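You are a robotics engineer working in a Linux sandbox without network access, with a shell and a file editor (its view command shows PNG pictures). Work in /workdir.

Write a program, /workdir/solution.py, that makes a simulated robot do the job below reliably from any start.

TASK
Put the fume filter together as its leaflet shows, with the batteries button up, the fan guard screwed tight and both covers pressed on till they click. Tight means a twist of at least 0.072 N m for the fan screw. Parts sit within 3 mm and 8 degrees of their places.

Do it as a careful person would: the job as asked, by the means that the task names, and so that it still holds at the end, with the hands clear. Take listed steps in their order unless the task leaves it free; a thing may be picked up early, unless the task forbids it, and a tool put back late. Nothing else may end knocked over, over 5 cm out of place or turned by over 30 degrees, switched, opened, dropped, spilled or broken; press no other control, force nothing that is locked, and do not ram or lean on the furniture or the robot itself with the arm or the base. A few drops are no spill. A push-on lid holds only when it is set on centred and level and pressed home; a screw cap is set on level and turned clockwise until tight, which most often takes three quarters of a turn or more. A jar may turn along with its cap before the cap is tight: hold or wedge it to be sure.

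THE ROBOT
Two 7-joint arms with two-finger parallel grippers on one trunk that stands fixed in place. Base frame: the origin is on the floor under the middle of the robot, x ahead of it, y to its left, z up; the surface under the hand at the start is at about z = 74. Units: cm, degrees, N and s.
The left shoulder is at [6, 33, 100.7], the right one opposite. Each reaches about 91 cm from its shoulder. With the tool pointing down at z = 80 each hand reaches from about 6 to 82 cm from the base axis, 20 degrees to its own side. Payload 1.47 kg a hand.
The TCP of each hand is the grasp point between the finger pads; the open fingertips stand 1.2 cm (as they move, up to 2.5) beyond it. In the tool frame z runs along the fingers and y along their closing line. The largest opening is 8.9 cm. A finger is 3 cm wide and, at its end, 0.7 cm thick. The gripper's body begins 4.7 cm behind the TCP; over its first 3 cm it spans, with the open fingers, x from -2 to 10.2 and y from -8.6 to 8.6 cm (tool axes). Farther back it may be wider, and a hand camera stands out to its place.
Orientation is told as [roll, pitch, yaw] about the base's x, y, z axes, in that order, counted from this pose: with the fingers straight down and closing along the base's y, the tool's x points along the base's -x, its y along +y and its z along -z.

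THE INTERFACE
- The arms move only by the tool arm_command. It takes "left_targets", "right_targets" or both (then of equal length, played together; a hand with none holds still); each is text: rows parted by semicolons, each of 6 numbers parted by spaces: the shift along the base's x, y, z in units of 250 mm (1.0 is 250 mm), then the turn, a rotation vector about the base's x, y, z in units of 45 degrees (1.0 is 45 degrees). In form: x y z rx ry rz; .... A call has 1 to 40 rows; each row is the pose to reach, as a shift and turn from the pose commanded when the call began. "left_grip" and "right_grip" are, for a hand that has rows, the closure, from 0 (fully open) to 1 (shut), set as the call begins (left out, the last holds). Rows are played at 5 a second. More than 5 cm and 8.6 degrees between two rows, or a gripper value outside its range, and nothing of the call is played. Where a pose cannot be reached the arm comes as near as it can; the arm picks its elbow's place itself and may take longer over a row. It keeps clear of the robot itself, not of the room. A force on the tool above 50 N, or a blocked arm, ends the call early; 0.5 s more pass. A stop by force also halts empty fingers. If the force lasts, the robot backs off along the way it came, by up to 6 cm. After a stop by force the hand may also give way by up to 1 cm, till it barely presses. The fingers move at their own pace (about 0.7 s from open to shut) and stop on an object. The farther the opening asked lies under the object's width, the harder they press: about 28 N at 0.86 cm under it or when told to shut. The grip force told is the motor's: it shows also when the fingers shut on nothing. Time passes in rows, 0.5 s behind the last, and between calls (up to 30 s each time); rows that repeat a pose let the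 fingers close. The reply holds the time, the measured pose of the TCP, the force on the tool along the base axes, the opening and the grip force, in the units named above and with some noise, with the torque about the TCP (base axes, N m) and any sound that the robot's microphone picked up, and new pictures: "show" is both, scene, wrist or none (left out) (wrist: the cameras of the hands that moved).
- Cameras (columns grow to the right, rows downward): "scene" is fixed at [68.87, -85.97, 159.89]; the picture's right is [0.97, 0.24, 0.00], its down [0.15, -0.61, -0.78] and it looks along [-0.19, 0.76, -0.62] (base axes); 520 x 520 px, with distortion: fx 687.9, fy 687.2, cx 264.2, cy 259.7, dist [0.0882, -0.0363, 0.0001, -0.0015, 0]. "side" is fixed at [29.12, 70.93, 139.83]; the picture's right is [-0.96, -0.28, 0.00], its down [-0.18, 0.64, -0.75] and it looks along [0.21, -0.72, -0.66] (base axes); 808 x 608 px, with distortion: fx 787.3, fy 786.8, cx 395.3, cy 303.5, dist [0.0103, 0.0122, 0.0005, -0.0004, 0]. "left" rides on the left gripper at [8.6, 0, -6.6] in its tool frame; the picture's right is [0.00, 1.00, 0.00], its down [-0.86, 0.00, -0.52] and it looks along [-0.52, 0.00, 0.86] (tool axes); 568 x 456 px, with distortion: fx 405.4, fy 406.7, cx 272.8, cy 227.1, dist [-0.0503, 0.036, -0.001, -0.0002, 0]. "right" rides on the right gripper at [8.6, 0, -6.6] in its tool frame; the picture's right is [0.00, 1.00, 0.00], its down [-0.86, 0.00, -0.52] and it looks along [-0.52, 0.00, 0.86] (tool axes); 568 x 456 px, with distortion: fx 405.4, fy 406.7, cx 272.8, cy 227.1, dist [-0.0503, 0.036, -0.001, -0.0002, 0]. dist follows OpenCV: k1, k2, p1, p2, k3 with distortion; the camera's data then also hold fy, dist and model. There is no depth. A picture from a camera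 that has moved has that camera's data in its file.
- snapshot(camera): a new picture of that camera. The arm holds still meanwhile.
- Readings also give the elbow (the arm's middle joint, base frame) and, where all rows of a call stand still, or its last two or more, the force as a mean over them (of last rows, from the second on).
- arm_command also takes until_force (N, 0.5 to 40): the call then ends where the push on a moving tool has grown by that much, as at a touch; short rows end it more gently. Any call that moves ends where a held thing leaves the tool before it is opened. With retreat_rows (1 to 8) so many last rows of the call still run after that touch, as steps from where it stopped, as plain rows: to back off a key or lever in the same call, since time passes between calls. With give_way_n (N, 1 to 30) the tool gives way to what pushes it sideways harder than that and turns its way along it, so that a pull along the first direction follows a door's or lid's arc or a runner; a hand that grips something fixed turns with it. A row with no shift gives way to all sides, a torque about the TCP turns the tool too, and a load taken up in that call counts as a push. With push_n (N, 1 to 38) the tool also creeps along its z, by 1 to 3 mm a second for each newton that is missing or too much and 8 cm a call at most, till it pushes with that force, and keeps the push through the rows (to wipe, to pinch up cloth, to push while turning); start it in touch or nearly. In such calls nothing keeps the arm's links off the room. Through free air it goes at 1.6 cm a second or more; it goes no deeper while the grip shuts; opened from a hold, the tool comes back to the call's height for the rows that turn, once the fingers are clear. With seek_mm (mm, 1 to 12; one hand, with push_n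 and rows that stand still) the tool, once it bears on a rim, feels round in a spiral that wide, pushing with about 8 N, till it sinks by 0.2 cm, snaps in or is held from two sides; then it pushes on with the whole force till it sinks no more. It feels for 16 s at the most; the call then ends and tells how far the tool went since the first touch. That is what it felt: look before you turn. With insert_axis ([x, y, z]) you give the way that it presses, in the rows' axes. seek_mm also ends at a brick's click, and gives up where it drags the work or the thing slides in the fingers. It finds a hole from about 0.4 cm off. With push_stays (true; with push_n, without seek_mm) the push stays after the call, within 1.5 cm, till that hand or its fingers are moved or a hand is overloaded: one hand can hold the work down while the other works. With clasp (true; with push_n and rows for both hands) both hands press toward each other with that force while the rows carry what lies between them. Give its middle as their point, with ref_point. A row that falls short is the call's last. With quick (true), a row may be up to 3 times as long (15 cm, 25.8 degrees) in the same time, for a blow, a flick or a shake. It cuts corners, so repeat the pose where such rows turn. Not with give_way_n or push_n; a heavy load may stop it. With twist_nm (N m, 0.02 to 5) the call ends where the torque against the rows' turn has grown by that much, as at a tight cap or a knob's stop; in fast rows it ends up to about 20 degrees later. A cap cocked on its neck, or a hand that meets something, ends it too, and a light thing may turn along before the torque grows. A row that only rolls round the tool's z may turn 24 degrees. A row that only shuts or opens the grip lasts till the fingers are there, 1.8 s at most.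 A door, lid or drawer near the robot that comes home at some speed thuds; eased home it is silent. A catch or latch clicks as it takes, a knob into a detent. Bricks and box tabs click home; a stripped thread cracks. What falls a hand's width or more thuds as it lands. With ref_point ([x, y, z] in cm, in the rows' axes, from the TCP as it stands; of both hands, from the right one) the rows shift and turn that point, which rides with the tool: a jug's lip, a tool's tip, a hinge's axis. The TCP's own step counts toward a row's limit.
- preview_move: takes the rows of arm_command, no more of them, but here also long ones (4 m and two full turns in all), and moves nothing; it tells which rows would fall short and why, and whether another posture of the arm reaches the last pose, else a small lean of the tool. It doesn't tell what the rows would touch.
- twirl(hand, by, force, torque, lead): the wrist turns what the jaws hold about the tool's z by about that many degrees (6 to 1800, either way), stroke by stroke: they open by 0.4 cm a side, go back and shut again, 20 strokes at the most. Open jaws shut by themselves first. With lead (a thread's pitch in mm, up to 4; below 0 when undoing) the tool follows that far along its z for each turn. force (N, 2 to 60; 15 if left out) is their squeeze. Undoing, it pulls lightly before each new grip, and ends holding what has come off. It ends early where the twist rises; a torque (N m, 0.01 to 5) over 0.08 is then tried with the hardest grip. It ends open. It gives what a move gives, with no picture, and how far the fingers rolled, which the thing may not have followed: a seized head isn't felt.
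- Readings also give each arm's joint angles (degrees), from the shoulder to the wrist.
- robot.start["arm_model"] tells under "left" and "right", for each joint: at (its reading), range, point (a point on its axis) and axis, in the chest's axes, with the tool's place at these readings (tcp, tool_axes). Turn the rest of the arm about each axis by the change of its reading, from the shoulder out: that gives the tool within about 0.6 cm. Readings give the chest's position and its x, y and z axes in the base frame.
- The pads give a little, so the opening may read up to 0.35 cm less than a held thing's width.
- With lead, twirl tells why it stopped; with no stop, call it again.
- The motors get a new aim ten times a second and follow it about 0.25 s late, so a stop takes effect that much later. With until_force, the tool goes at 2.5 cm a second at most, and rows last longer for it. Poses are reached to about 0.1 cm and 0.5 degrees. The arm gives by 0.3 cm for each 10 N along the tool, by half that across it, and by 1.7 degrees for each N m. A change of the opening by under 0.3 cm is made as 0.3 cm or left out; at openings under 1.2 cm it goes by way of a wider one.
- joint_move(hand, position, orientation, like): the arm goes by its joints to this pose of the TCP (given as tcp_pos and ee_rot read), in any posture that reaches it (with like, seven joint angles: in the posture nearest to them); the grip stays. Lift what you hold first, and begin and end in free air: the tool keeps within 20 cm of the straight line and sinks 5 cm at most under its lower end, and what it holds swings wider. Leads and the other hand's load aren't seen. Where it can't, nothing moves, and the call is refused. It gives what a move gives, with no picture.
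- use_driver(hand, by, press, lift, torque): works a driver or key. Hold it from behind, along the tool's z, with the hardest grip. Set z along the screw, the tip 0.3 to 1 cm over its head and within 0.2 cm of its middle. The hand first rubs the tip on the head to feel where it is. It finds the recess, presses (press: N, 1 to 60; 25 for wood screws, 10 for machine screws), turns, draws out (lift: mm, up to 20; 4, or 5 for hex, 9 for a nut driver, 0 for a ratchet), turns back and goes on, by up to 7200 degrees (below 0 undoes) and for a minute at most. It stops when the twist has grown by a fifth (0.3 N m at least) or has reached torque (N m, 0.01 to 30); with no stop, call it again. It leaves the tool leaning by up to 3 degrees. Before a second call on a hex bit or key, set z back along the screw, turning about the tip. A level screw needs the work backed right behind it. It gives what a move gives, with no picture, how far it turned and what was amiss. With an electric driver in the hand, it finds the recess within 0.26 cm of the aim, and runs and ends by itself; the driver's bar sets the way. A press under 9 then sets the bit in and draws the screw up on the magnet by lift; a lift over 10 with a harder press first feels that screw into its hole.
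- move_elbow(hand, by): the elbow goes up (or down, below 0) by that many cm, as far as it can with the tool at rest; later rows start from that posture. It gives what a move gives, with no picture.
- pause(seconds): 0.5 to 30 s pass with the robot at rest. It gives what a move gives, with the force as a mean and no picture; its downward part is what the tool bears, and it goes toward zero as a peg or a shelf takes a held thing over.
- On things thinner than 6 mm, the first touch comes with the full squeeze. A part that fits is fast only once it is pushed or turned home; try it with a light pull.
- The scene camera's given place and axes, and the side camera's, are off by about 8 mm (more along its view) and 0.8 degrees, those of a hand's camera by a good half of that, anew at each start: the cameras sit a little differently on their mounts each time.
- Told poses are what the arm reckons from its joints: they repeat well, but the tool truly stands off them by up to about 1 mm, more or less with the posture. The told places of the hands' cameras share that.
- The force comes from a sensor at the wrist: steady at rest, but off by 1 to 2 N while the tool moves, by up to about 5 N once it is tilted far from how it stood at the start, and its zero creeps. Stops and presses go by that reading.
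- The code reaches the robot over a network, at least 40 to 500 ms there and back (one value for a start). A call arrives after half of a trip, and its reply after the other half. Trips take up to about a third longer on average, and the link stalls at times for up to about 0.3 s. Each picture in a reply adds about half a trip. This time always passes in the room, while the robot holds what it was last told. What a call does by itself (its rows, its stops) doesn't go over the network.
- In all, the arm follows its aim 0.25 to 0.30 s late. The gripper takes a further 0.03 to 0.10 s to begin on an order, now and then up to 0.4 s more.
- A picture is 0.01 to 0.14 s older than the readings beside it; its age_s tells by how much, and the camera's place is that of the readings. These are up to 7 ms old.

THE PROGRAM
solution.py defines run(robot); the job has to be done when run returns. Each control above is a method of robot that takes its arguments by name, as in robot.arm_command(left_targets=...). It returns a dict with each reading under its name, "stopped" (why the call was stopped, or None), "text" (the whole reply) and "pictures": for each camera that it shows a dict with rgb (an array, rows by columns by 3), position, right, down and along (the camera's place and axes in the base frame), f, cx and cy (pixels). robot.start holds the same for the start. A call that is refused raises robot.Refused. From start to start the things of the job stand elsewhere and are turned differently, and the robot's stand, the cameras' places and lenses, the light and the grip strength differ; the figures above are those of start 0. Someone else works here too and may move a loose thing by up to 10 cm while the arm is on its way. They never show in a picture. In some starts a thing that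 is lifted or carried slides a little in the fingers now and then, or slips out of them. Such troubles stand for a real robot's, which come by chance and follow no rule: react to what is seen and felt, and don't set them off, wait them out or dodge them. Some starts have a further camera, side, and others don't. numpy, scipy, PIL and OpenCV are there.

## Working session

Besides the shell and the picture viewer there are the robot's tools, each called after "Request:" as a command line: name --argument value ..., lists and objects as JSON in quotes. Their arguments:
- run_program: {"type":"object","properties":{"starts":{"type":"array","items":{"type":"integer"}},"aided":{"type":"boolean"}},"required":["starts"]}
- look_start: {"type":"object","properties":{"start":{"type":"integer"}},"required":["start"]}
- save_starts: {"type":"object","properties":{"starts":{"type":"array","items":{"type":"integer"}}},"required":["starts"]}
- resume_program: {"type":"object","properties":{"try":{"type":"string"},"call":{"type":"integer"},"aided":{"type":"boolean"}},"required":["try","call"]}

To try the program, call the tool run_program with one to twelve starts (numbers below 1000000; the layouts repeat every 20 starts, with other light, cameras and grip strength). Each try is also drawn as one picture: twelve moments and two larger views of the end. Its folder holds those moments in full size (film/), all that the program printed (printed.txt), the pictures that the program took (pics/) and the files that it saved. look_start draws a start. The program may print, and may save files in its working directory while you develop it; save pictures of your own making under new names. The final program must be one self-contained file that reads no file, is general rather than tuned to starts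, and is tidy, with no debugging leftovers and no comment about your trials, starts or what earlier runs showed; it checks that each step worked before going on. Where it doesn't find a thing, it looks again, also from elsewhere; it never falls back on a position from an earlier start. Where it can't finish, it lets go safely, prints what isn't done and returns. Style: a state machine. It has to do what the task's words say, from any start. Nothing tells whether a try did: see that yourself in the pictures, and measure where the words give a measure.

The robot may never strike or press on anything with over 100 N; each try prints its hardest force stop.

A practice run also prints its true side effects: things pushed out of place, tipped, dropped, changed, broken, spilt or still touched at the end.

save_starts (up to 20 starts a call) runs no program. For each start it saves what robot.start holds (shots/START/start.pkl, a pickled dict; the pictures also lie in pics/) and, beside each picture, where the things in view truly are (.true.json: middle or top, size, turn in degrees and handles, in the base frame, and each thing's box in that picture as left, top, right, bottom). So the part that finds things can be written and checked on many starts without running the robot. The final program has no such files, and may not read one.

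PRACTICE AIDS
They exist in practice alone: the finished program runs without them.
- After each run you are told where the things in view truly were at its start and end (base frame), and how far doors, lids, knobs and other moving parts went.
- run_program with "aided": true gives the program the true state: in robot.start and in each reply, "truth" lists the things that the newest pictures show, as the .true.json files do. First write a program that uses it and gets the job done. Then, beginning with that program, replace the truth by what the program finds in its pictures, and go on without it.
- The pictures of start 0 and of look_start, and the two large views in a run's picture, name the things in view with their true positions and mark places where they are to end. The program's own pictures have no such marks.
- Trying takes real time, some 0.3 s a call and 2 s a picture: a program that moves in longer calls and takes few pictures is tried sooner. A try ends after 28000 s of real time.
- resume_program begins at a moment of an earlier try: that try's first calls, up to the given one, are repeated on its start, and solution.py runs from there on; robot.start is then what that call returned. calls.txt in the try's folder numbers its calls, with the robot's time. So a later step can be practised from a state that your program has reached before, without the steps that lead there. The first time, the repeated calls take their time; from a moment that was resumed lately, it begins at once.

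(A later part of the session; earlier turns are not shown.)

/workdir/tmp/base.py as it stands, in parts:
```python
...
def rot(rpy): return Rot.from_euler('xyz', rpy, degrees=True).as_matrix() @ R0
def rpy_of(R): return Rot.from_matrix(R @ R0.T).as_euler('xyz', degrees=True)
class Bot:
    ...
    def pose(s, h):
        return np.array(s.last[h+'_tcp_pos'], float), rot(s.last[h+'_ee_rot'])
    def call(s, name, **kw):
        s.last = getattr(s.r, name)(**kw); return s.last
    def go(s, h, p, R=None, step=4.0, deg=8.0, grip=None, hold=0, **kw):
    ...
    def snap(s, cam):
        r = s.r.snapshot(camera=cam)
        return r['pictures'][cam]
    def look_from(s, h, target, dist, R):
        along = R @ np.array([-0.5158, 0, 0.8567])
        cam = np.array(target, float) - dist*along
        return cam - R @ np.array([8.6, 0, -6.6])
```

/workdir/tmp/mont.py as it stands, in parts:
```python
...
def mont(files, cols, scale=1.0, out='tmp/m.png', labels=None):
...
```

View /workdir/tmp/m.png

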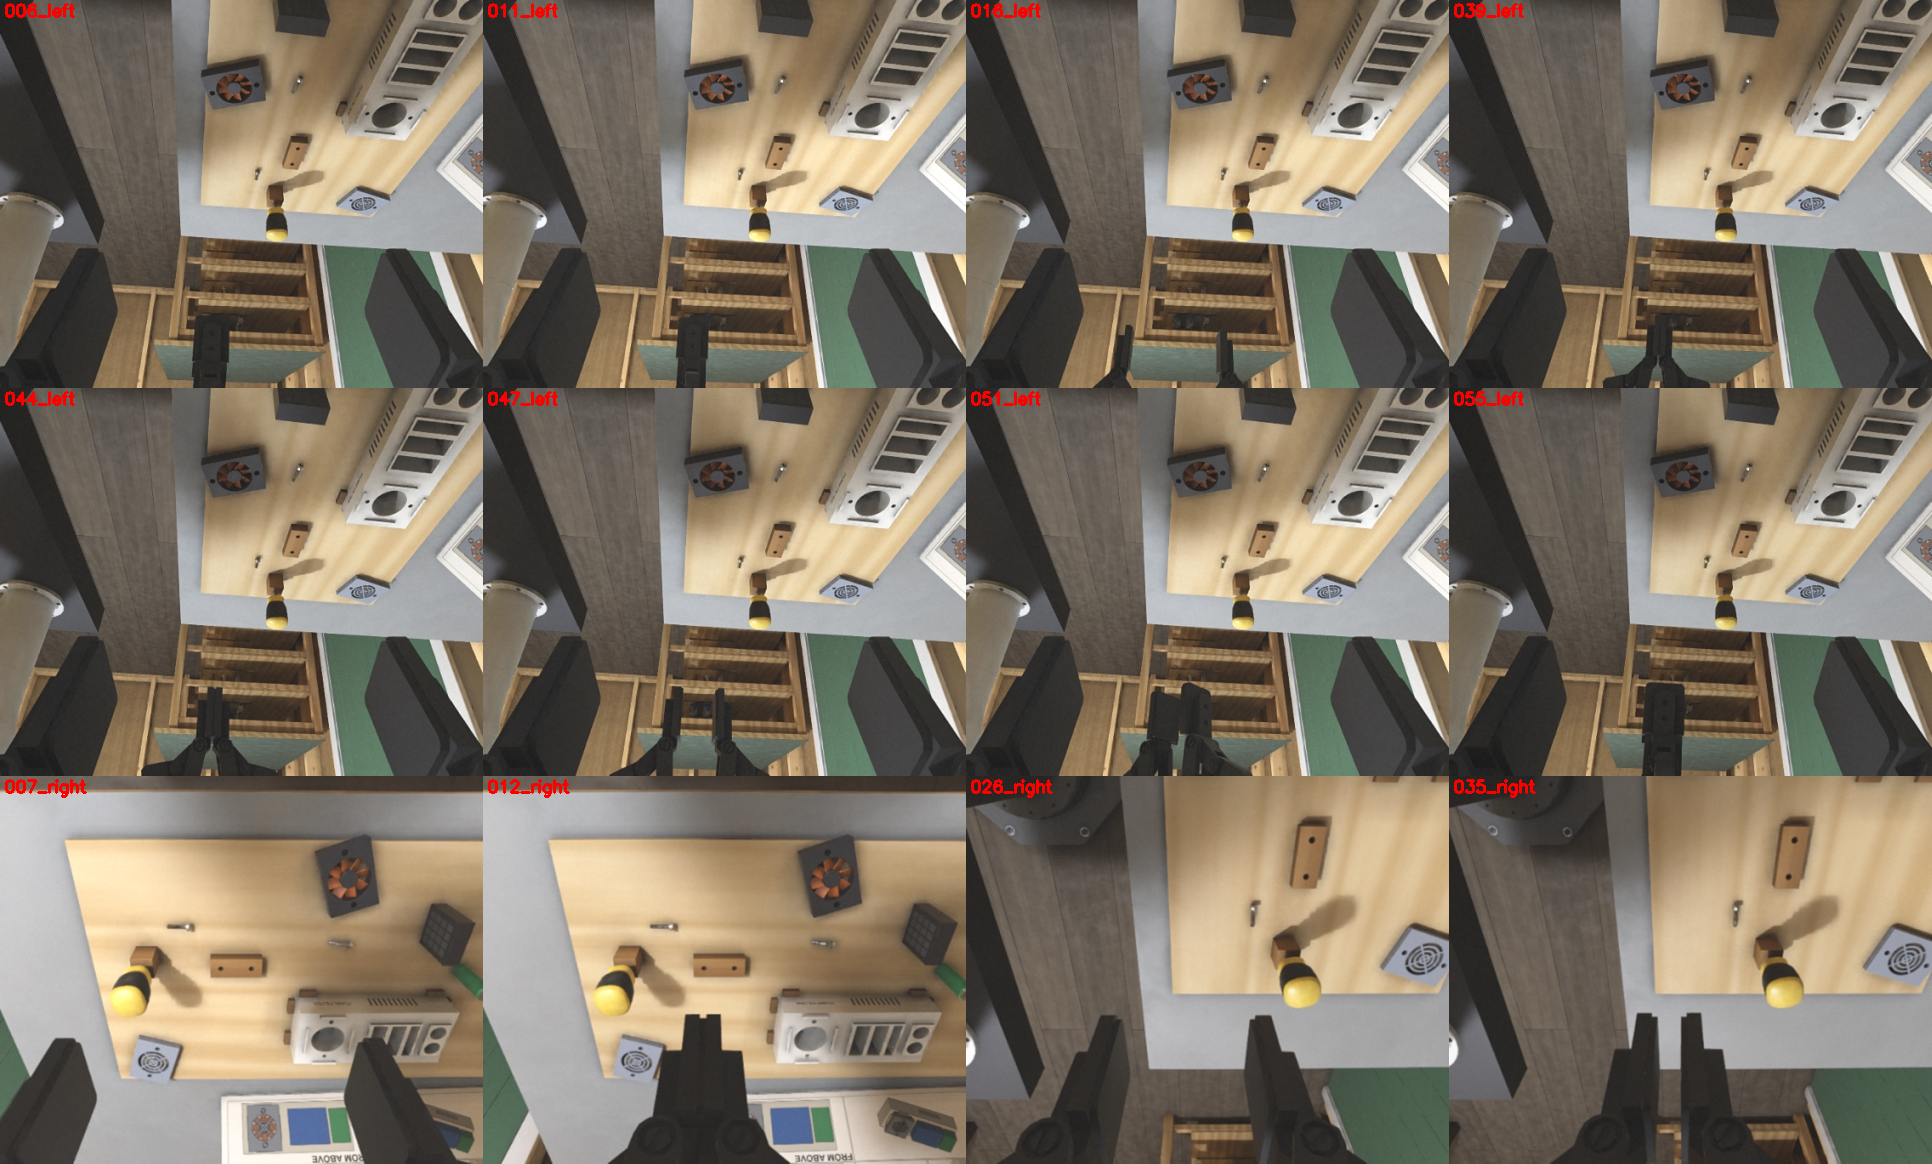

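```bash
cd /workdir; python3 -c "import torch" ; python3 -c "import mujoco"; python3 -c "import matplotlib; print('mpl')"; python3 -c "import numba"; python3 -c "import sklearn"; python3 -m pyflakes --version; which gcc
cat > tmp/kin.py <<'E'
import numpy as np, pickle
from scipy.spatial.transform import Rotation as Rot
def fk(m, q, chest=np.array([0,0,100.7])):
    R=np.eye(3); t=chest.copy(); P=[];A=[]
    for i in range(7):
        a=np.array(m['axis'][i]); a=a/np.linalg.norm(a); p=np.array(m['point'][i])
        P.append(R@p+t); A.append(R@a)
        Ri=Rot.from_rotvec(a*np.radians(q[i]-m['at'][i])).as_matrix()
        t=R@(p-Ri@p)+t; R=R@Ri
    return R@np.array(m['tcp'])+t, R@np.array(m['tool_axes']).T, np.array(P), np.array(A)
if __name__=='__main__':
    np.set_printoptions(precision=2,suppress=True,linewidth=200)
    for s in (0,7,18):
        d=pickle.load(open(f'shots/{s}/start.pkl','rb'))
        for h in ('left','right'):
            p,R,P,A=fk(d['arm_model'][h],np.zeros(7))
            print(s,h,p,R.ravel()); print(P.ravel()); print(A.ravel())
    d=pickle.load(open('shots/4/start.pkl','rb'))
    for r in pickle.load(open('runs/005_start4/grip.pkl','rb'))[:3]:
        for h in ('left','right'):
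            print(h,r[h+'_joint angles'],fk(d['arm_model'][h],r[h+'_joint angles'])[0],r[h+'_tcp_pos'])
    print(r.keys()); print(r['text'])
E
python3 tmp/kin.py
```

```text
0 left [ -4.1   33.   188.94] [-1.  0. -0. -0. -1.  0. -0.  0.  1.]
[  6.    33.   100.7    6.    33.   100.7    6.01  33.   130.    11.25  33.01 130.     3.5   33.01 164.25   3.5   33.01 164.25  -4.1   33.   173.96]
[ 0.  0. -1. -0.  1.  0. -0. -0. -1. -0.  1. -0. -0. -0. -1. -0.  1. -0.  0. -0. -1.]
0 right [ -4.13 -32.99 188.93] [-1.  0. -0. -0. -1.  0. -0.  0.  1.]
[  6.   -33.   100.7    6.   -33.   100.7    6.   -33.   130.    11.24 -33.   130.     3.49 -33.   164.25   3.49 -33.   164.25  -4.12 -33.   173.95]
[ 0.  0.  1.  0.  1.  0. -0.  0.  1.  0.  1. -0.  0. -0.  1. -0.  1. -0. -0.  0.  1.]
7 left [ -4.1   33.   188.93] [-1. -0. -0.  0. -1.  0.  0.  0.  1.]
[  6.    33.   100.7    6.    33.   100.7    6.    33.   130.    11.25  33.   130.     3.5   32.99 164.25   3.5   32.99 164.25  -4.1   33.   173.95]
[ 0.  0. -1. -0.  1.  0.  0. -0. -1. -0.  1.  0.  0.  0. -1.  0.  1.  0.  0. -0. -1.]
7 right [ -4.08 -33.01 188.93] [-1. -0.  0.  0. -1. -0.  0. -0.  1.]
[  6.   -33.   100.7    6.   -33.   100.7    6.   -33.   130.    11.25 -33.01 130.     3.51 -33.   164.25   3.51 -33.   164.25  -4.09 -33.   173.95]
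[ 0.  0.  1. -0.  1.  0.  0. -0.  1.  0.  1.  0.  0. -0.  1.  0.  1.  0.  0. -0.  1.]
18 left [ -4.08  33.   188.94] [-1. -0.  0.  0. -1.  0.  0.  0.  1.]
[  6.    33.   100.7    6.    33.   100.7    6.01  33.   129.99  11.25  33.   130.     3.51  33.   164.26   3.51  33.   164.26  -4.09  33.   173.96]
[ 0.  0. -1. -0.  1.  0. -0. -0. -1.  0.  1.  0. -0.  0. -1.  0.  1.  0. -0. -0. -1.]
18 right [ -4.09 -32.99 188.94] [-1.  0. -0. -0. -1. -0. -0. -0.  1.]
[  6.   -33.   100.7    6.   -33.   100.7    6.   -33.   130.    11.25 -33.   130.     3.5  -33.   164.26   3.5  -33.   164.26  -4.1  -33.   173.96]
[ 0.  0.  1.  0.  1.  0.  0. -0.  1. -0.  1.  0.  0. -0.  1. -0.  1.  0. -0. -0.  1.]
left [165.8, -115.7, -12.0, 118.1, -82.6, 146.2, -175.5] [ 42.1   17.03 106.7 ] [42.07, 17.06, 106.76]
right [28.0, -9.8, 4.2, 118.8, 0.8, 71.0, -148.1] [ 41.99 -10.04 101.95] [41.99, -10.0, 101.93]
left [165.8, -115.7, -12.0, 118.2, -82.6, 146.2, -175.5] [ 42.07  17.02 106.71] [42.06, 17.08, 106.76]
right [28.0, -9.8, 4.2, 118.6, 0.8, 71.2, -148.1] [ 42.   -10.03 102.07] [41.99, -10.01, 102.07]
left [165.8, -115.7, -12.0, 118.2, -82.6, 146.2, -175.5] [ 42.07  17.02 106.71] [42.06, 17.08, 106.76]
right [21.2, -9.8, 10.5, 118.6, 1.9, 71.2, -59.1] [ 42.02 -10.03 101.96] [42.02, -10.01, 101.98]
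dict_keys(['stopped', 'text', 'time', 'left_tcp_pos', 'left_ee_rot', 'left_force', 'left_mean force', 'left_wrist_torque', 'left_grip_width', 'left_finger_force', 'left_joint angles', 'left_elbow', 'right_tcp_pos', 'right_ee_rot', 'right_force', 'right_mean force', 'right_wrist_torque', 'right_grip_width', 'right_finger_force', 'right_joint angles', 'right_elbow', 'chest position', 'chest axes', 'tag', 'pictures'])
time: 19.2
left_tcp_pos: [42.06, 17.08, 106.76]
left_ee_rot: [-1.3, -22.8, -84.0]
left_force: [0.0, -0.3, -0.3]
left_mean force: [0.02, -0.33, -0.25]
left_wrist_torque: [0.02, 0.01, 0.0]
left_grip_width: 8.88
left_finger_force: 0.1
left_joint angles: [165.8, -115.7, -12.0, 118.2, -82.6, 146.2, -175.5]
left_elbow: [33.99, 38.98, 92.59]
right_tcp_pos: [42.02, -10.01, 101.98]
right_ee_rot: [-0.1, 0.0, -90.0]
right_force: [0.2, 0.1, 0.1]
right_mean force: [0.2, 0.09, 0.1]
right_wrist_torque: [0.0, 0.02, 0.0]
right_grip_width: 8.88
right_finger_force: 0.0
right_joint angles: [21.2, -9.8, 10.5, 118.6, 1.9, 71.2, -59.1]
right_elbow: [5.71, -32.09, 130.49]
chest position: [-0.0, -0.01, 100.71]
chest axes: [[1.0, 0.0, 0.0], [0.0, 1.0, 0.0], [0.0, 0.0, 1.0]]Traceback (most recent call last):
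  File "<string>", line 1, in <module>
    import torch
ModuleNotFoundError: No module named 'torch'
Traceback (most recent call last):
  File "<string>", line 1, in <module>
    import matplotlib; print('mpl')
    ^^^^^^^^^^^^^^^^^
ModuleNotFoundError: No module named 'matplotlib'
Traceback (most recent call last):
  File "<string>", line 1, in <module>
    import numba
ModuleNotFoundError: No module named 'numba'
Traceback (most recent call last):
  File "<string>", line 1, in <module>
    import sklearn
ModuleNotFoundError: No module named 'sklearn'
python3.13: No module named pyflakes
which: no gcc in (/usr/local/sbin:/usr/local/bin:/usr/sbin:/usr/bin:/sbin:/bin)
```

```bash
cd /workdir; cat >> tmp/base.py <<'E'

def Rz(a): return Rot.from_euler('z', a, degrees=True).as_matrix()
def Ry(a): return Rot.from_euler('y', a, degrees=True).as_matrix()
def Rx(a): return Rot.from_euler('x', a, degrees=True).as_matrix()
def ik(hand, p, R):
    p = np.array(p, float); R = np.array(R, float)
    if hand == 'left':
        M = np.diag([1., -1, 1]); p = M @ p; R = M @ R @ M
    S = np.array([6, -33, 100.7]); d = R[:, 2]; F = p - 24.7*d - S
    az = math.atan2(F[1], F[0]); a = np.array([math.cos(az), math.sin(az), -0.3])
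    L1, L2 = math.hypot(29.3, 5.25), math.hypot(34.25, 7.75)
    for _ in range(30):
        n = a - (a@d)*d; n /= np.linalg.norm(n)
        W = F - 7.6*n; D = np.linalg.norm(W); q1 = math.atan2(W[1], W[0])
        Dc = min(D, L1+L2-1e-3)
        bend = math.acos((Dc*Dc-L1*L1-L2*L2)/(2*L1*L2))
        t1 = math.atan2(math.hypot(W[0], W[1]), W[2]) - math.atan2(L2*math.sin(bend), L1+L2*math.cos(bend))
        q2 = t1 - math.atan2(5.25, 29.3); pf = t1 + bend + math.atan2(7.75, 34.25)
        an = np.array([math.sin(pf)*math.cos(q1), math.sin(pf)*math.sin(q1), math.cos(pf)])
        a = 0.5*a + 0.5*an; a /= np.linalg.norm(a)
    Rw = (Rz(math.degrees(q1)) @ Ry(math.degrees(pf))).T @ R @ np.diag([-1., -1, 1])
    e = Rot.from_matrix(Rw).as_euler('ZYZ', degrees=True)
    return np.r_[np.degrees([q1, q2, 0, pf-q2]), e], L1+L2-D
def jm(b, h, p, R):
    q, slack = ik(h, p, R)
    try:
        r = b.call('joint_move', hand=h, position=[float(v) for v in p], orientation=[float(v) for v in rpy_of(R)], like=[float(v) for v in q])
    except b.r.Refused as e:
        print('refused', h, np.round(p,1), q.round(), round(slack,1), e); return None
    print('jm', h, r['time'], np.round(p,2), r[h+'_tcp_pos'], q.round(), r[h+'_joint angles'], round(slack,1), r['stopped'])
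    return r
E
python3 - <<'E'
import sys,pickle; sys.path.insert(0,'tmp')
from base import *
import kin
np.set_printoptions(precision=2,suppress=True,linewidth=200)
d=pickle.load(open('shots/0/start.pkl','rb'))
for h in ('left','right'):
  for p,rpy in (([50,0,82],[0,0,0]),([50,0,82],[0,31,90]),([60,0,82],[30,0,-90]),([60,0,82],[0,-38,90])):
    q,s=ik(h,p,rot(rpy)); pp,RR,_,_=kin.fk(d['arm_model'][h],q)
    print(h,q,round(s,1),pp-p,np.abs(RR-rot(rpy)).max().round(3))
E
cat tmp/base.py > solution.py; cat >> solution.py <<'E'
def run(robot):
    b = Bot(robot)
    T = {}
    for t in robot.start['truth']: T.setdefault(t['name'], []).append(t)
    H = np.array(T['fume filter housing'][0]['centre'])
    log = []
    def rec(tag, cams):
        d = {k: v for k, v in b.last.items() if k not in ('pictures',)}
        d['tag'] = tag; d['pictures'] = {c: b.snap(c) for c in cams}
        log.append(d)
    for h, sg in (('right', -1), ('left', 1)):
        o = 'left' if h == 'right' else 'right'
        jm(b, o, [30, -sg*45, 105], rot([0, 0, -sg*60]))
        for yaw, pitch, dy, d in ((0, 0, 0, 19), (0, 0, 5, 14.5), (0, 0, -5, 14.5), (0, 25, 4, 15), (0, 25, -4, 15), (45, 0, 0, 18), (90, 0, 4, 15), (90, 0, -4, 15), (90, 31, 4, 15), (90, 31, -4, 15), (180, 0, 0, 18), (180, 31, 4, 15), (180, 31, -4, 15), (270, 0, 4, 15), (270, 0, -4, 15), (270, 31, 0, 20)):
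            R = Rz(sg*yaw) @ rot([0, pitch, 0])
            p = b.look_from(h, H + [0, dy, 2], d, R)
            if ik(h, p, R)[1] < 0.5: print('skip'); continue
            p0, R_0 = b.pose(h)
            if np.abs(R_0 - R).max() > 0.05 or np.linalg.norm(p0-p) > 15:
                if p0[2] < 90: b.go(h, [p0[0], p0[1], 91])
                if not jm(b, h, [p[0], p[1], 91], R): continue
            b.go(h, p, R, hold=1)
            rec('H', [h])
        p0, _ = b.pose(h); b.go(h, [p0[0], p0[1], 95])
    # gripper side views
    jm(b, 'left', [30, 45, 105], rot([0, 0, 60]))
    jm(b, 'right', [40, -5, 84], rot([0, 0, -90]))
    R = Rz(-90) @ rot([0, -45, 0]) @ Rz(180)
    for R in (Rz(90) @ rot([0, 75, 0]),):
        p = b.look_from('left', [40, -5, 92], 30, R)
        jm(b, 'left', p, R)
    for yaw in (-90, -180, -135, 0):
        jm(b, 'right', [40, -5, 86], rot([0, 0, yaw])); rec('G', ['left'])
    b.go('right', [40, -5, 86], grip=0.8, hold=5)
    jm(b, 'right', [40, -5, 86], rot([0, 0, -90])); rec('G', ['left'])
    pickle.dump(log, open('log.pkl', 'wb'))
E
python3 - <<'E'
import sys,pickle; sys.path.insert(0,'tmp')
from base import *
for R in (Rz(90) @ rot([0, 75, 0]),Rz(90) @ rot([0, 90, 0]), Rz(-90) @ rot([0, -45, 0])):
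    p=Bot.look_from(None,'left',[40,-5,92],30,R); print(p,R[:,2],R[:,0],R@np.array([-0.5158, 0, 0.8567]),ik('left',p,R))
E
```

```text
left [  36.87   25.51    0.    108.42    0.     46.07 -143.13] 17.1 [0.   0.   0.01] 0.0
left [  30.82   20.88    0.    120.85   53.79   33.24 -103.97] 22.1 [0.01 0.   0.01] 0.0
left [ 32.72  30.26   0.   109.14 -47.89  21.36 164.95] 17.4 [0.   0.01 0.01] 0.0
left [ 42.54  76.15   0.    23.55 -28.17 106.12 -49.11] -0.7 [-0.54  0.49 -0.04] 0.0
right [  36.87   25.51    0.    108.42    0.     46.07 -143.13] 17.1 [ 0.   -0.01  0.03] 0.0
right [ 45.69  42.6    0.    80.81 -21.39  80.55 143.76] 8.0 [0.01 0.01 0.02] 0.0
right [ 32.72  30.26   0.   109.14 -47.89  21.36 -15.05] 17.4 [-0.02  0.01  0.02] 0.0
right [ 22.83  34.95   0.   100.08  55.64  43.42  71.39] 14.1 [ 0.02 -0.02  0.02] 0.0
[ 40.          11.67102709 103.58347671] [-2.14478618e-16 -9.65925826e-01 -2.58819045e-01] [-5.74693726e-17 -2.58819045e-01  9.65925826e-01] [-1.54101130e-16 -6.94009792e-01 -7.19954817e-01] (array([  -2.64467259,  -16.52432439,    0.        ,  145.84443989,
         76.67881856,   82.55805774, -128.79810858]), np.float64(33.5370626871984))
[40.    14.101 98.874] [-2.22044605e-16 -1.00000000e+00 -2.22044605e-16] [-4.93038066e-32 -2.22044605e-16  1.00000000e+00] [-1.90225613e-16 -8.56700000e-01 -5.15800000e-01] (array([ -10.96141411,    0.48290138,    0.        ,  146.84932932,
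         80.73975446,   95.89095582, -147.80974102]), np.float64(34.02897255090035))
[ 40.          13.36709864 100.64579461] [ 1.57009246e-16 -7.07106781e-01 -7.07106781e-01] [-1.57009246e-16  7.07106781e-01 -7.07106781e-01] [ 2.15495190e-16 -9.70504057e-01 -2.41052702e-01] (array([  7.93710013, -23.09619723,   0.        , 142.46073848,
        50.93791506,  64.41584701,  73.13688438]), np.float64(31.896492698384115))
```

```bash
cd /workdir; sed -i 's/for R in (Rz(90) @ rot(\[0, 75, 0\]),):/for R in (Rz(-90) @ rot([0, -45, 0]),):/; s/b.look_from(.left., \[40, -5, 92\], 30, R)/b.look_from("left", [40, -5, 94], 32, R)/' solution.py
```

```text
(no output)
```

Request:
run_program --starts '[8]' --aided true

```text
start 8: the program ran to its end; ended at 154 s after 114 calls; force stops 0; side effects: none; picture: runs/006_start8/film.png
truly, at the start (base frame, cm): green battery middle [39.8, 13.4, 77.5], turned 3.0 degrees; green battery middle [60.2, 13.0, 77.5], turned -71.0 degrees; yellow dust filter middle [45.5, 24.0, 77.5], turned -90.0 degrees; carbon cartridge middle [32.3, 6.6, 77.5], turned -3.0 degrees; carbon cartridge middle [62.1, -3.5, 77.5], turned 162.0 degrees; filter fan middle [52.6, -16.5, 75.6], turned 88.0 degrees; fan guard middle [54.6, -36.4, 75.2], turned 54.0 degrees; fan screw middle [36.5, -17.3, 75.2], turned 81.0 degrees; fan screw middle [51.5, -24.8, 75.2], turned 46.0 degrees; green battery cover middle [45.5, 15.7, 76.1], turned 6.0 degrees; blue cartridge cover middle [34.6, -1.7, 76.1], turned 45.0 degrees; stubby screwdriver middle [42.0, -28.7, 79.7], turned 95.0 degrees; fume filter housing middle [51.5, -2.5, 76.9], turned -90.0 degrees; fume filter parts board middle [46.0, -2.5, 75.9], turned -90.0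 degrees; folded teal t-shirt middle [47.6, 49.1, 76.9], turned -89.0 degrees; fume filter leaflet middle [75.0, -2.5, 87.3], turned -90.0 degrees
truly, at the end (base frame, cm): green battery middle [39.8, 13.4, 77.5], turned 3.0 degrees; green battery middle [60.2, 13.0, 77.5], turned -71.0 degrees; yellow dust filter middle [45.5, 24.0, 77.5], turned -90.0 degrees; carbon cartridge middle [32.3, 6.6, 77.5], turned -3.0 degrees; carbon cartridge middle [62.1, -3.5, 77.5], turned 162.0 degrees; filter fan middle [52.6, -16.5, 75.6], turned 88.0 degrees; fan guard middle [54.6, -36.4, 75.2], turned 54.0 degrees; fan screw middle [36.5, -17.3, 75.2], turned 81.0 degrees; fan screw middle [51.5, -24.8, 75.2], turned 46.0 degrees; green battery cover middle [45.5, 15.7, 76.1], turned 6.0 degrees; blue cartridge cover middle [34.6, -1.7, 76.1], turned 45.0 degrees; fume filter parts board middle [46.0, -2.5, 75.9], turned -90.0 degrees; fume filter housing middle [51.5, -2.5, 76.9], turned -90.0 degrees; stubby screwdriver middle [42.0, -28.7, 79.7], turned 95.0 degrees; fume filter leaflet middle [75.0, -2.5, 87.3], turned -90.0 degrees; folded teal t-shirt middle [47.6, 49.1, 76.9], turned -89.0 degrees
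-42.0, -2.1, 138.7, -1.4, 83.2, -144.6] 30.1 None
jm left 69.2 [50.3 -2.5 91. ] [50.29, -2.38, 90.98] [  39.   21.    0.   98.    0.   60. -141.] [37.8, 21.4, 0.9, 98.6, -0.4, 60.1, -140.8] 13.5 None
jm left 78.2 [54.92  1.5  91.  ] [54.99, 1.51, 91.04] [  28.   47.    0.   56.   11.   99. -153.] [25.5, 47.3, 4.3, 56.3, 8.6, 98.4, -151.3] 2.7 None
skip
jm left 83.1 [51.02 -2.98 91.  ] [51.07, -3.02, 91.04] [ 39.  23.   0.  96.   0.  61. -96.] [37.7, 23.1, 1.1, 96.1, -0.6, 60.6, -96.0] 12.7 None
jm left 87.5 [51.5   2.36 91.  ] [51.49, 2.31, 91.01] [ 34.  18.   0. 104.  -0.  59. -56.] [34.7, 17.9, -0.7, 103.5, 0.1, 58.6, -55.9] 15.3 None
jm left 94.2 [51.5   5.46 91.  ] [51.47, 5.44, 91.04] [ 22.   9.   0. 121.  42.  45. -97.] [21.5, 9.1, 0.9, 121.0, 41.7, 45.2, -96.6] 22.2 None
jm left 102.3 [52.18 -2.5  91.  ] [52.21, -2.55, 91.04] [38. 24.  0. 94.  0. 61. 38.] [38.1, 24.5, -0.6, 93.8, 0.2, 61.8, 37.4] 12.1 None
jm left 106.8 [47.54  1.5  91.  ] [47.55, 1.46, 91.01] [ 41.   3.   0. 132. -45.  29.  78.] [41.4, 2.7, -0.1, 131.5, -44.4, 29.0, 77.4] 26.9 None
jm left 113.7 [51.5   0.64 91.  ] [51.55, 0.61, 90.99] [ 35.  20.   0. 101.  -0.  59. 125.] [35.3, 19.8, 0.1, 100.8, 0.2, 59.3, 125.4] 14.4 None
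jm left 120.4 [51.5  -6.45 91.  ] [51.51, -6.48, 90.99] [ 49.  56.   0.  43. -20. 105. 138.] [49.8, 55.7, -0.8, 43.4, -19.7, 104.3, 138.2] 1.0 None
jm left 129.5 [ 30  45 105] [30.01, 44.94, 105.04] [ -27.  -42.    0.  139.    0.   83. -147.] [-23.5, -41.9, -2.1, 138.6, -1.4, 83.5, -144.7] 30.1 None
jm right 132.4 [40 -5 84] [39.97, -5.02, 84.0] [ 39.   6.   0. 133.   0.  41. -51.] [31.9, 5.5, 7.6, 133.5, -1.2, 40.9, -49.9] 27.6 None
jm left 137.6 [ 40.    15.31 103.13] [40.03, 15.28, 103.17] [  4. -25.   0. 140.  49.  70.  74.] [1.9, -24.8, 1.6, 139.6, 48.9, 70.8, 74.0] 30.7 None
jm right 138.7 [40 -5 86] [39.98, -5.04, 85.99] [ 39.   3.   0. 132.  -0.  45. -51.] [31.7, 3.1, 7.8, 132.5, -0.6, 44.3, -49.9] 27.1 None
jm right 141.8 [40 -5 86] [40.0, -4.98, 86.0] [ 39.   3.   0. 132.   0.  45.  39.] [33.7, 3.3, 5.8, 132.1, -0.4, 44.6, 39.7] 27.1 None
jm right 144.0 [40 -5 86] [39.95, -5.03, 86.0] [ 39.   3.   0. 132.  -0.  45.  -6.] [31.8, 3.2, 7.8, 132.3, -0.8, 44.5, -4.8] 27.1 None
jm right 147.9 [40 -5 86] [40.0, -4.99, 85.97] [  39.    3.    0.  132.    0.   45. -141.] [26.0, 3.5, 13.5, 132.1, -1.2, 44.6, -139.6] 27.1 None
jm right 153.5 [40 -5 86] [39.95, -4.99, 86.04] [ 39.   3.   0. 132.  -0.  45. -51.] [28.3, 3.3, 11.2, 132.2, -0.8, 44.6, -49.7] 27.1 None
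```

```bash
cd /workdir; cat runs/006_start8/printed.txt
```

```text
jm left 2.1 [ 30  45 105] [29.96, 44.99, 105.03] [ -27.  -42.    0.  139.    0.   83. -147.] [-23.4, -42.1, -2.2, 138.7, -1.5, 83.4, -144.8] 30.1 None
jm right 4.3 [50.3 -2.5 91. ] [50.27, -2.44, 90.94] [  35.   16.    0.  106.    0.   58. -145.] [32.9, 16.2, 1.9, 106.0, -0.7, 58.1, -144.8] 16.3 None
jm right 12.8 [54.92  1.5  91.  ] [54.9, 1.49, 90.99] [  30.   53.    0.   47.   12.  102. -150.] [27.7, 52.4, 4.9, 47.8, 9.1, 101.2, -148.5] 1.4 None
jm right 19.6 [51.02 -2.02 91.  ] [51.01, -2.01, 90.95] [  35.   18.    0.  104.    0.   58. -100.] [33.5, 17.6, 1.1, 104.2, -0.1, 58.4, -100.4] 15.5 None
jm right 24.0 [51.5   0.64 91.  ] [51.55, 0.68, 90.98] [ 36.  21.   0.  99.   0.  60. -54.] [35.9, 21.4, 0.7, 98.6, -0.4, 60.2, -53.3] 13.7 None
jm right 30.5 [51.5  -2.46 91.  ] [51.51, -2.5, 91.04] [ 26.  11.   0. 119.  42.  44. -94.] [23.4, 11.3, 2.3, 118.6, 41.7, 44.0, -93.7] 21.2 None
jm right 39.0 [52.18 -2.5  91.  ] [52.23, -2.5, 91.02] [ 33.  19.   0. 102.   0.  59.  33.] [35.8, 18.7, -2.7, 102.4, 1.1, 58.7, 32.5] 14.8 None
jm right 43.4 [47.54  1.5  91.  ] [47.48, 1.5, 91.02] [ 44.   6.   0. 127. -44.  31.  80.] [43.7, 6.1, 0.7, 127.1, -44.1, 31.2, 79.7] 24.8 None
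jm right 50.4 [51.5   2.36 91.  ] [51.53, 2.45, 91.0] [ 38.  23.   0.  96.   0.  61. 128.] [39.6, 23.4, -2.0, 95.6, 0.8, 61.1, 127.5] 12.7 None
jm right 56.8 [51.5   1.45 91.  ] [51.43, 1.46, 90.98] [ 46.  42.   0.  66. -21.  94. 139.] [46.4, 41.9, -0.2, 67.3, -20.8, 93.6, 138.9] 4.6 None
jm right 66.2 [ 30 -45 105] [30.03, -44.98, 105.0] [ -27.  -42.    0.  139.    0.   83. -147.] [-23.5, -42.0, -2.1, 138.7, -1.4, 83.2, -144.6] 30.1 None
jm left 69.2 [50.3 -2.5 91. ] [50.29, -2.38, 90.98] [  39.   21.    0.   98.    0.   60. -141.] [37.8, 21.4, 0.9, 98.6, -0.4, 60.1, -140.8] 13.5 None
jm left 78.2 [54.92  1.5  91.  ] [54.99, 1.51, 91.04] [  28.   47.    0.   56.   11.   99. -153.] [25.5, 47.3, 4.3, 56.3, 8.6, 98.4, -151.3] 2.7 None
skip
jm left 83.1 [51.02 -2.98 91.  ] [51.07, -3.02, 91.04] [ 39.  23.   0.  96.   0.  61. -96.] [37.7, 23.1, 1.1, 96.1, -0.6, 60.6, -96.0] 12.7 None
jm left 87.5 [51.5   2.36 91.  ] [51.49, 2.31, 91.01] [ 34.  18.   0. 104.  -0.  59. -56.] [34.7, 17.9, -0.7, 103.5, 0.1, 58.6, -55.9] 15.3 None
jm left 94.2 [51.5   5.46 91.  ] [51.47, 5.44, 91.04] [ 22.   9.   0. 121.  42.  45. -97.] [21.5, 9.1, 0.9, 121.0, 41.7, 45.2, -96.6] 22.2 None
jm left 102.3 [52.18 -2.5  91.  ] [52.21, -2.55, 91.04] [38. 24.  0. 94.  0. 61. 38.] [38.1, 24.5, -0.6, 93.8, 0.2, 61.8, 37.4] 12.1 None
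jm left 106.8 [47.54  1.5  91.  ] [47.55, 1.46, 91.01] [ 41.   3.   0. 132. -45.  29.  78.] [41.4, 2.7, -0.1, 131.5, -44.4, 29.0, 77.4] 26.9 None
jm left 113.7 [51.5   0.64 91.  ] [51.55, 0.61, 90.99] [ 35.  20.   0. 101.  -0.  59. 125.] [35.3, 19.8, 0.1, 100.8, 0.2, 59.3, 125.4] 14.4 None
jm left 120.4 [51.5  -6.45 91.  ] [51.51, -6.48, 90.99] [ 49.  56.   0.  43. -20. 105. 138.] [49.8, 55.7, -0.8, 43.4, -19.7, 104.3, 138.2] 1.0 None
jm left 129.5 [ 30  45 105] [30.01, 44.94, 105.04] [ -27.  -42.    0.  139.    0.   83. -147.] [-23.5, -41.9, -2.1, 138.6, -1.4, 83.5, -144.7] 30.1 None
jm right 132.4 [40 -5 84] [39.97, -5.02, 84.0] [ 39.   6.   0. 133.   0.  41. -51.] [31.9, 5.5, 7.6, 133.5, -1.2, 40.9, -49.9] 27.6 None
jm left 137.6 [ 40.    15.31 103.13] [40.03, 15.28, 103.17] [  4. -25.   0. 140.  49.  70.  74.] [1.9, -24.8, 1.6, 139.6, 48.9, 70.8, 74.0] 30.7 None
jm right 138.7 [40 -5 86] [39.98, -5.04, 85.99] [ 39.   3.   0. 132.  -0.  45. -51.] [31.7, 3.1, 7.8, 132.5, -0.6, 44.3, -49.9] 27.1 None
jm right 141.8 [40 -5 86] [40.0, -4.98, 86.0] [ 39.   3.   0. 132.   0.  45.  39.] [33.7, 3.3, 5.8, 132.1, -0.4, 44.6, 39.7] 27.1 None
jm right 144.0 [40 -5 86] [39.95, -5.03, 86.0] [ 39.   3.   0. 132.  -0.  45.  -6.] [31.8, 3.2, 7.8, 132.3, -0.8, 44.5, -4.8] 27.1 None
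jm right 147.9 [40 -5 86] [40.0, -4.99, 85.97] [  39.    3.    0.  132.    0.   45. -141.] [26.0, 3.5, 13.5, 132.1, -1.2, 44.6, -139.6] 27.1 None
jm right 153.5 [40 -5 86] [39.95, -4.99, 86.04] [ 39.   3.   0. 132.  -0.  45. -51.] [28.3, 3.3, 11.2, 132.2, -0.8, 44.6, -49.7] 27.1 None
```

```bash
cd /workdir; cat > tmp/cam.py <<'E'
import numpy as np, cv2
def K_of(p): return np.array([[p['f'],0,p['cx']],[0,p['fy'],p['cy']],[0,0,1.]])
def Rc_of(p):
    R=np.array([p['right'],p['down'],p['along']],float).T
    u,_,v=np.linalg.svd(R); return u@v
def proj(p,X):
    X=np.asarray(X,float).reshape(-1,3); Xc=(X-np.array(p['position']))@Rc_of(p)
    return cv2.projectPoints(Xc,np.zeros(3),np.zeros(3),K_of(p),np.array(p['dist'],float))[0][:,0]
def ortho(p,O,U,V,ur,vr,s):
    u=np.arange(ur[0],ur[1],1/s); v=np.arange(vr[0],vr[1],1/s)
    X=np.array(O)+u[None,:,None]*np.array(U)+v[:,None,None]*np.array(V)
    q=proj(p,X).reshape(len(v),len(u),2).astype(np.float32)
    return cv2.remap(p['rgb'][...,::-1].copy(),q[...,0],q[...,1],cv2.INTER_CUBIC)
def grid(im,ur,vr,s,step=1,lab=2,col=(0,255,255)):
    for u in np.arange(np.ceil(ur[0]),ur[1],step):
        x=int(round((u-ur[0])*s))
        for v in np.arange(np.ceil(vr[0]),vr[1],step):
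            y=int(round((v-vr[0])*s)); cv2.circle(im,(x,y),1 if (u%5 or v%5) else 2,col,-1)
        if u%lab==0: cv2.putText(im,'%g'%u,(x-6,12),0,0.4,col,1)
    for v in np.arange(np.ceil(vr[0]),vr[1],step):
        if v%lab==0: cv2.putText(im,'%g'%v,(0,int((v-vr[0])*s)+4),0,0.4,col,1)
    return im
E
python3 - <<'E'
import sys,pickle; sys.path.insert(0,'tmp')
from base import *; from cam import *; from mont import mont
L=pickle.load(open('runs/006_start8/log.pkl','rb'))
G=[r for r in L if r['tag']=='G']
ims=[]
for k,ax in ((1,0),(0,1),(4,1)):
    r=G[k]; p=r['pictures']['left']; R=rot(r['right_ee_rot']); O=np.array(r['right_tcp_pos'])
    ur=(-13,14); vr=(-22,4)
    im=ortho(p,O,R[:,ax],R[:,2],ur,vr,24)
    im=(255*(im/255.)**0.6).astype(np.uint8)
    ims.append(grid(im,ur,vr,24))
mont(ims,3,1.0)
E
```

```text
(no output)
```

View /workdir/tmp/m.png

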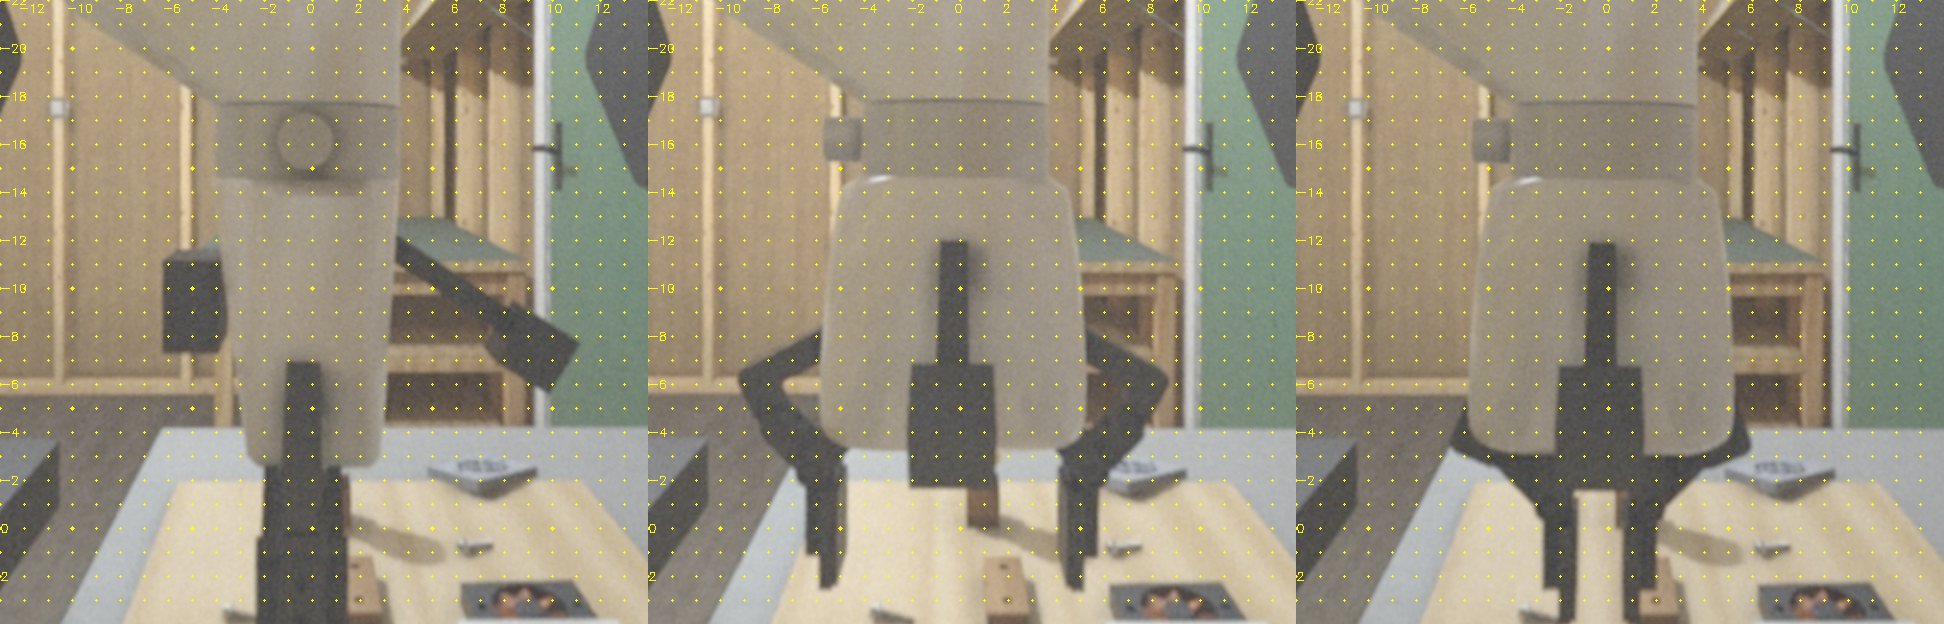

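```bash
cd /workdir; python3 - <<'E'
import sys,pickle; sys.path.insert(0,'tmp')
from base import *; from cam import *; from mont import mont
L=pickle.load(open('runs/006_start8/log.pkl','rb'))
Hs=[r for r in L if r['tag']=='H']
ims=[]
for k in (3,4,8,9):
    r=Hs[k]; p=r['pictures']['right']
    ur=(-10,10); vr=(-5,5)
    im=ortho(p,[51.5,-2.5,78.9],[0,1,0],[1,0,0],ur,vr,48)
    ims.append(grid(im,ur,vr,48,lab=1,col=(0,0,255)))
mont(ims,2,1.0)
E
```

```text
(no output)
```

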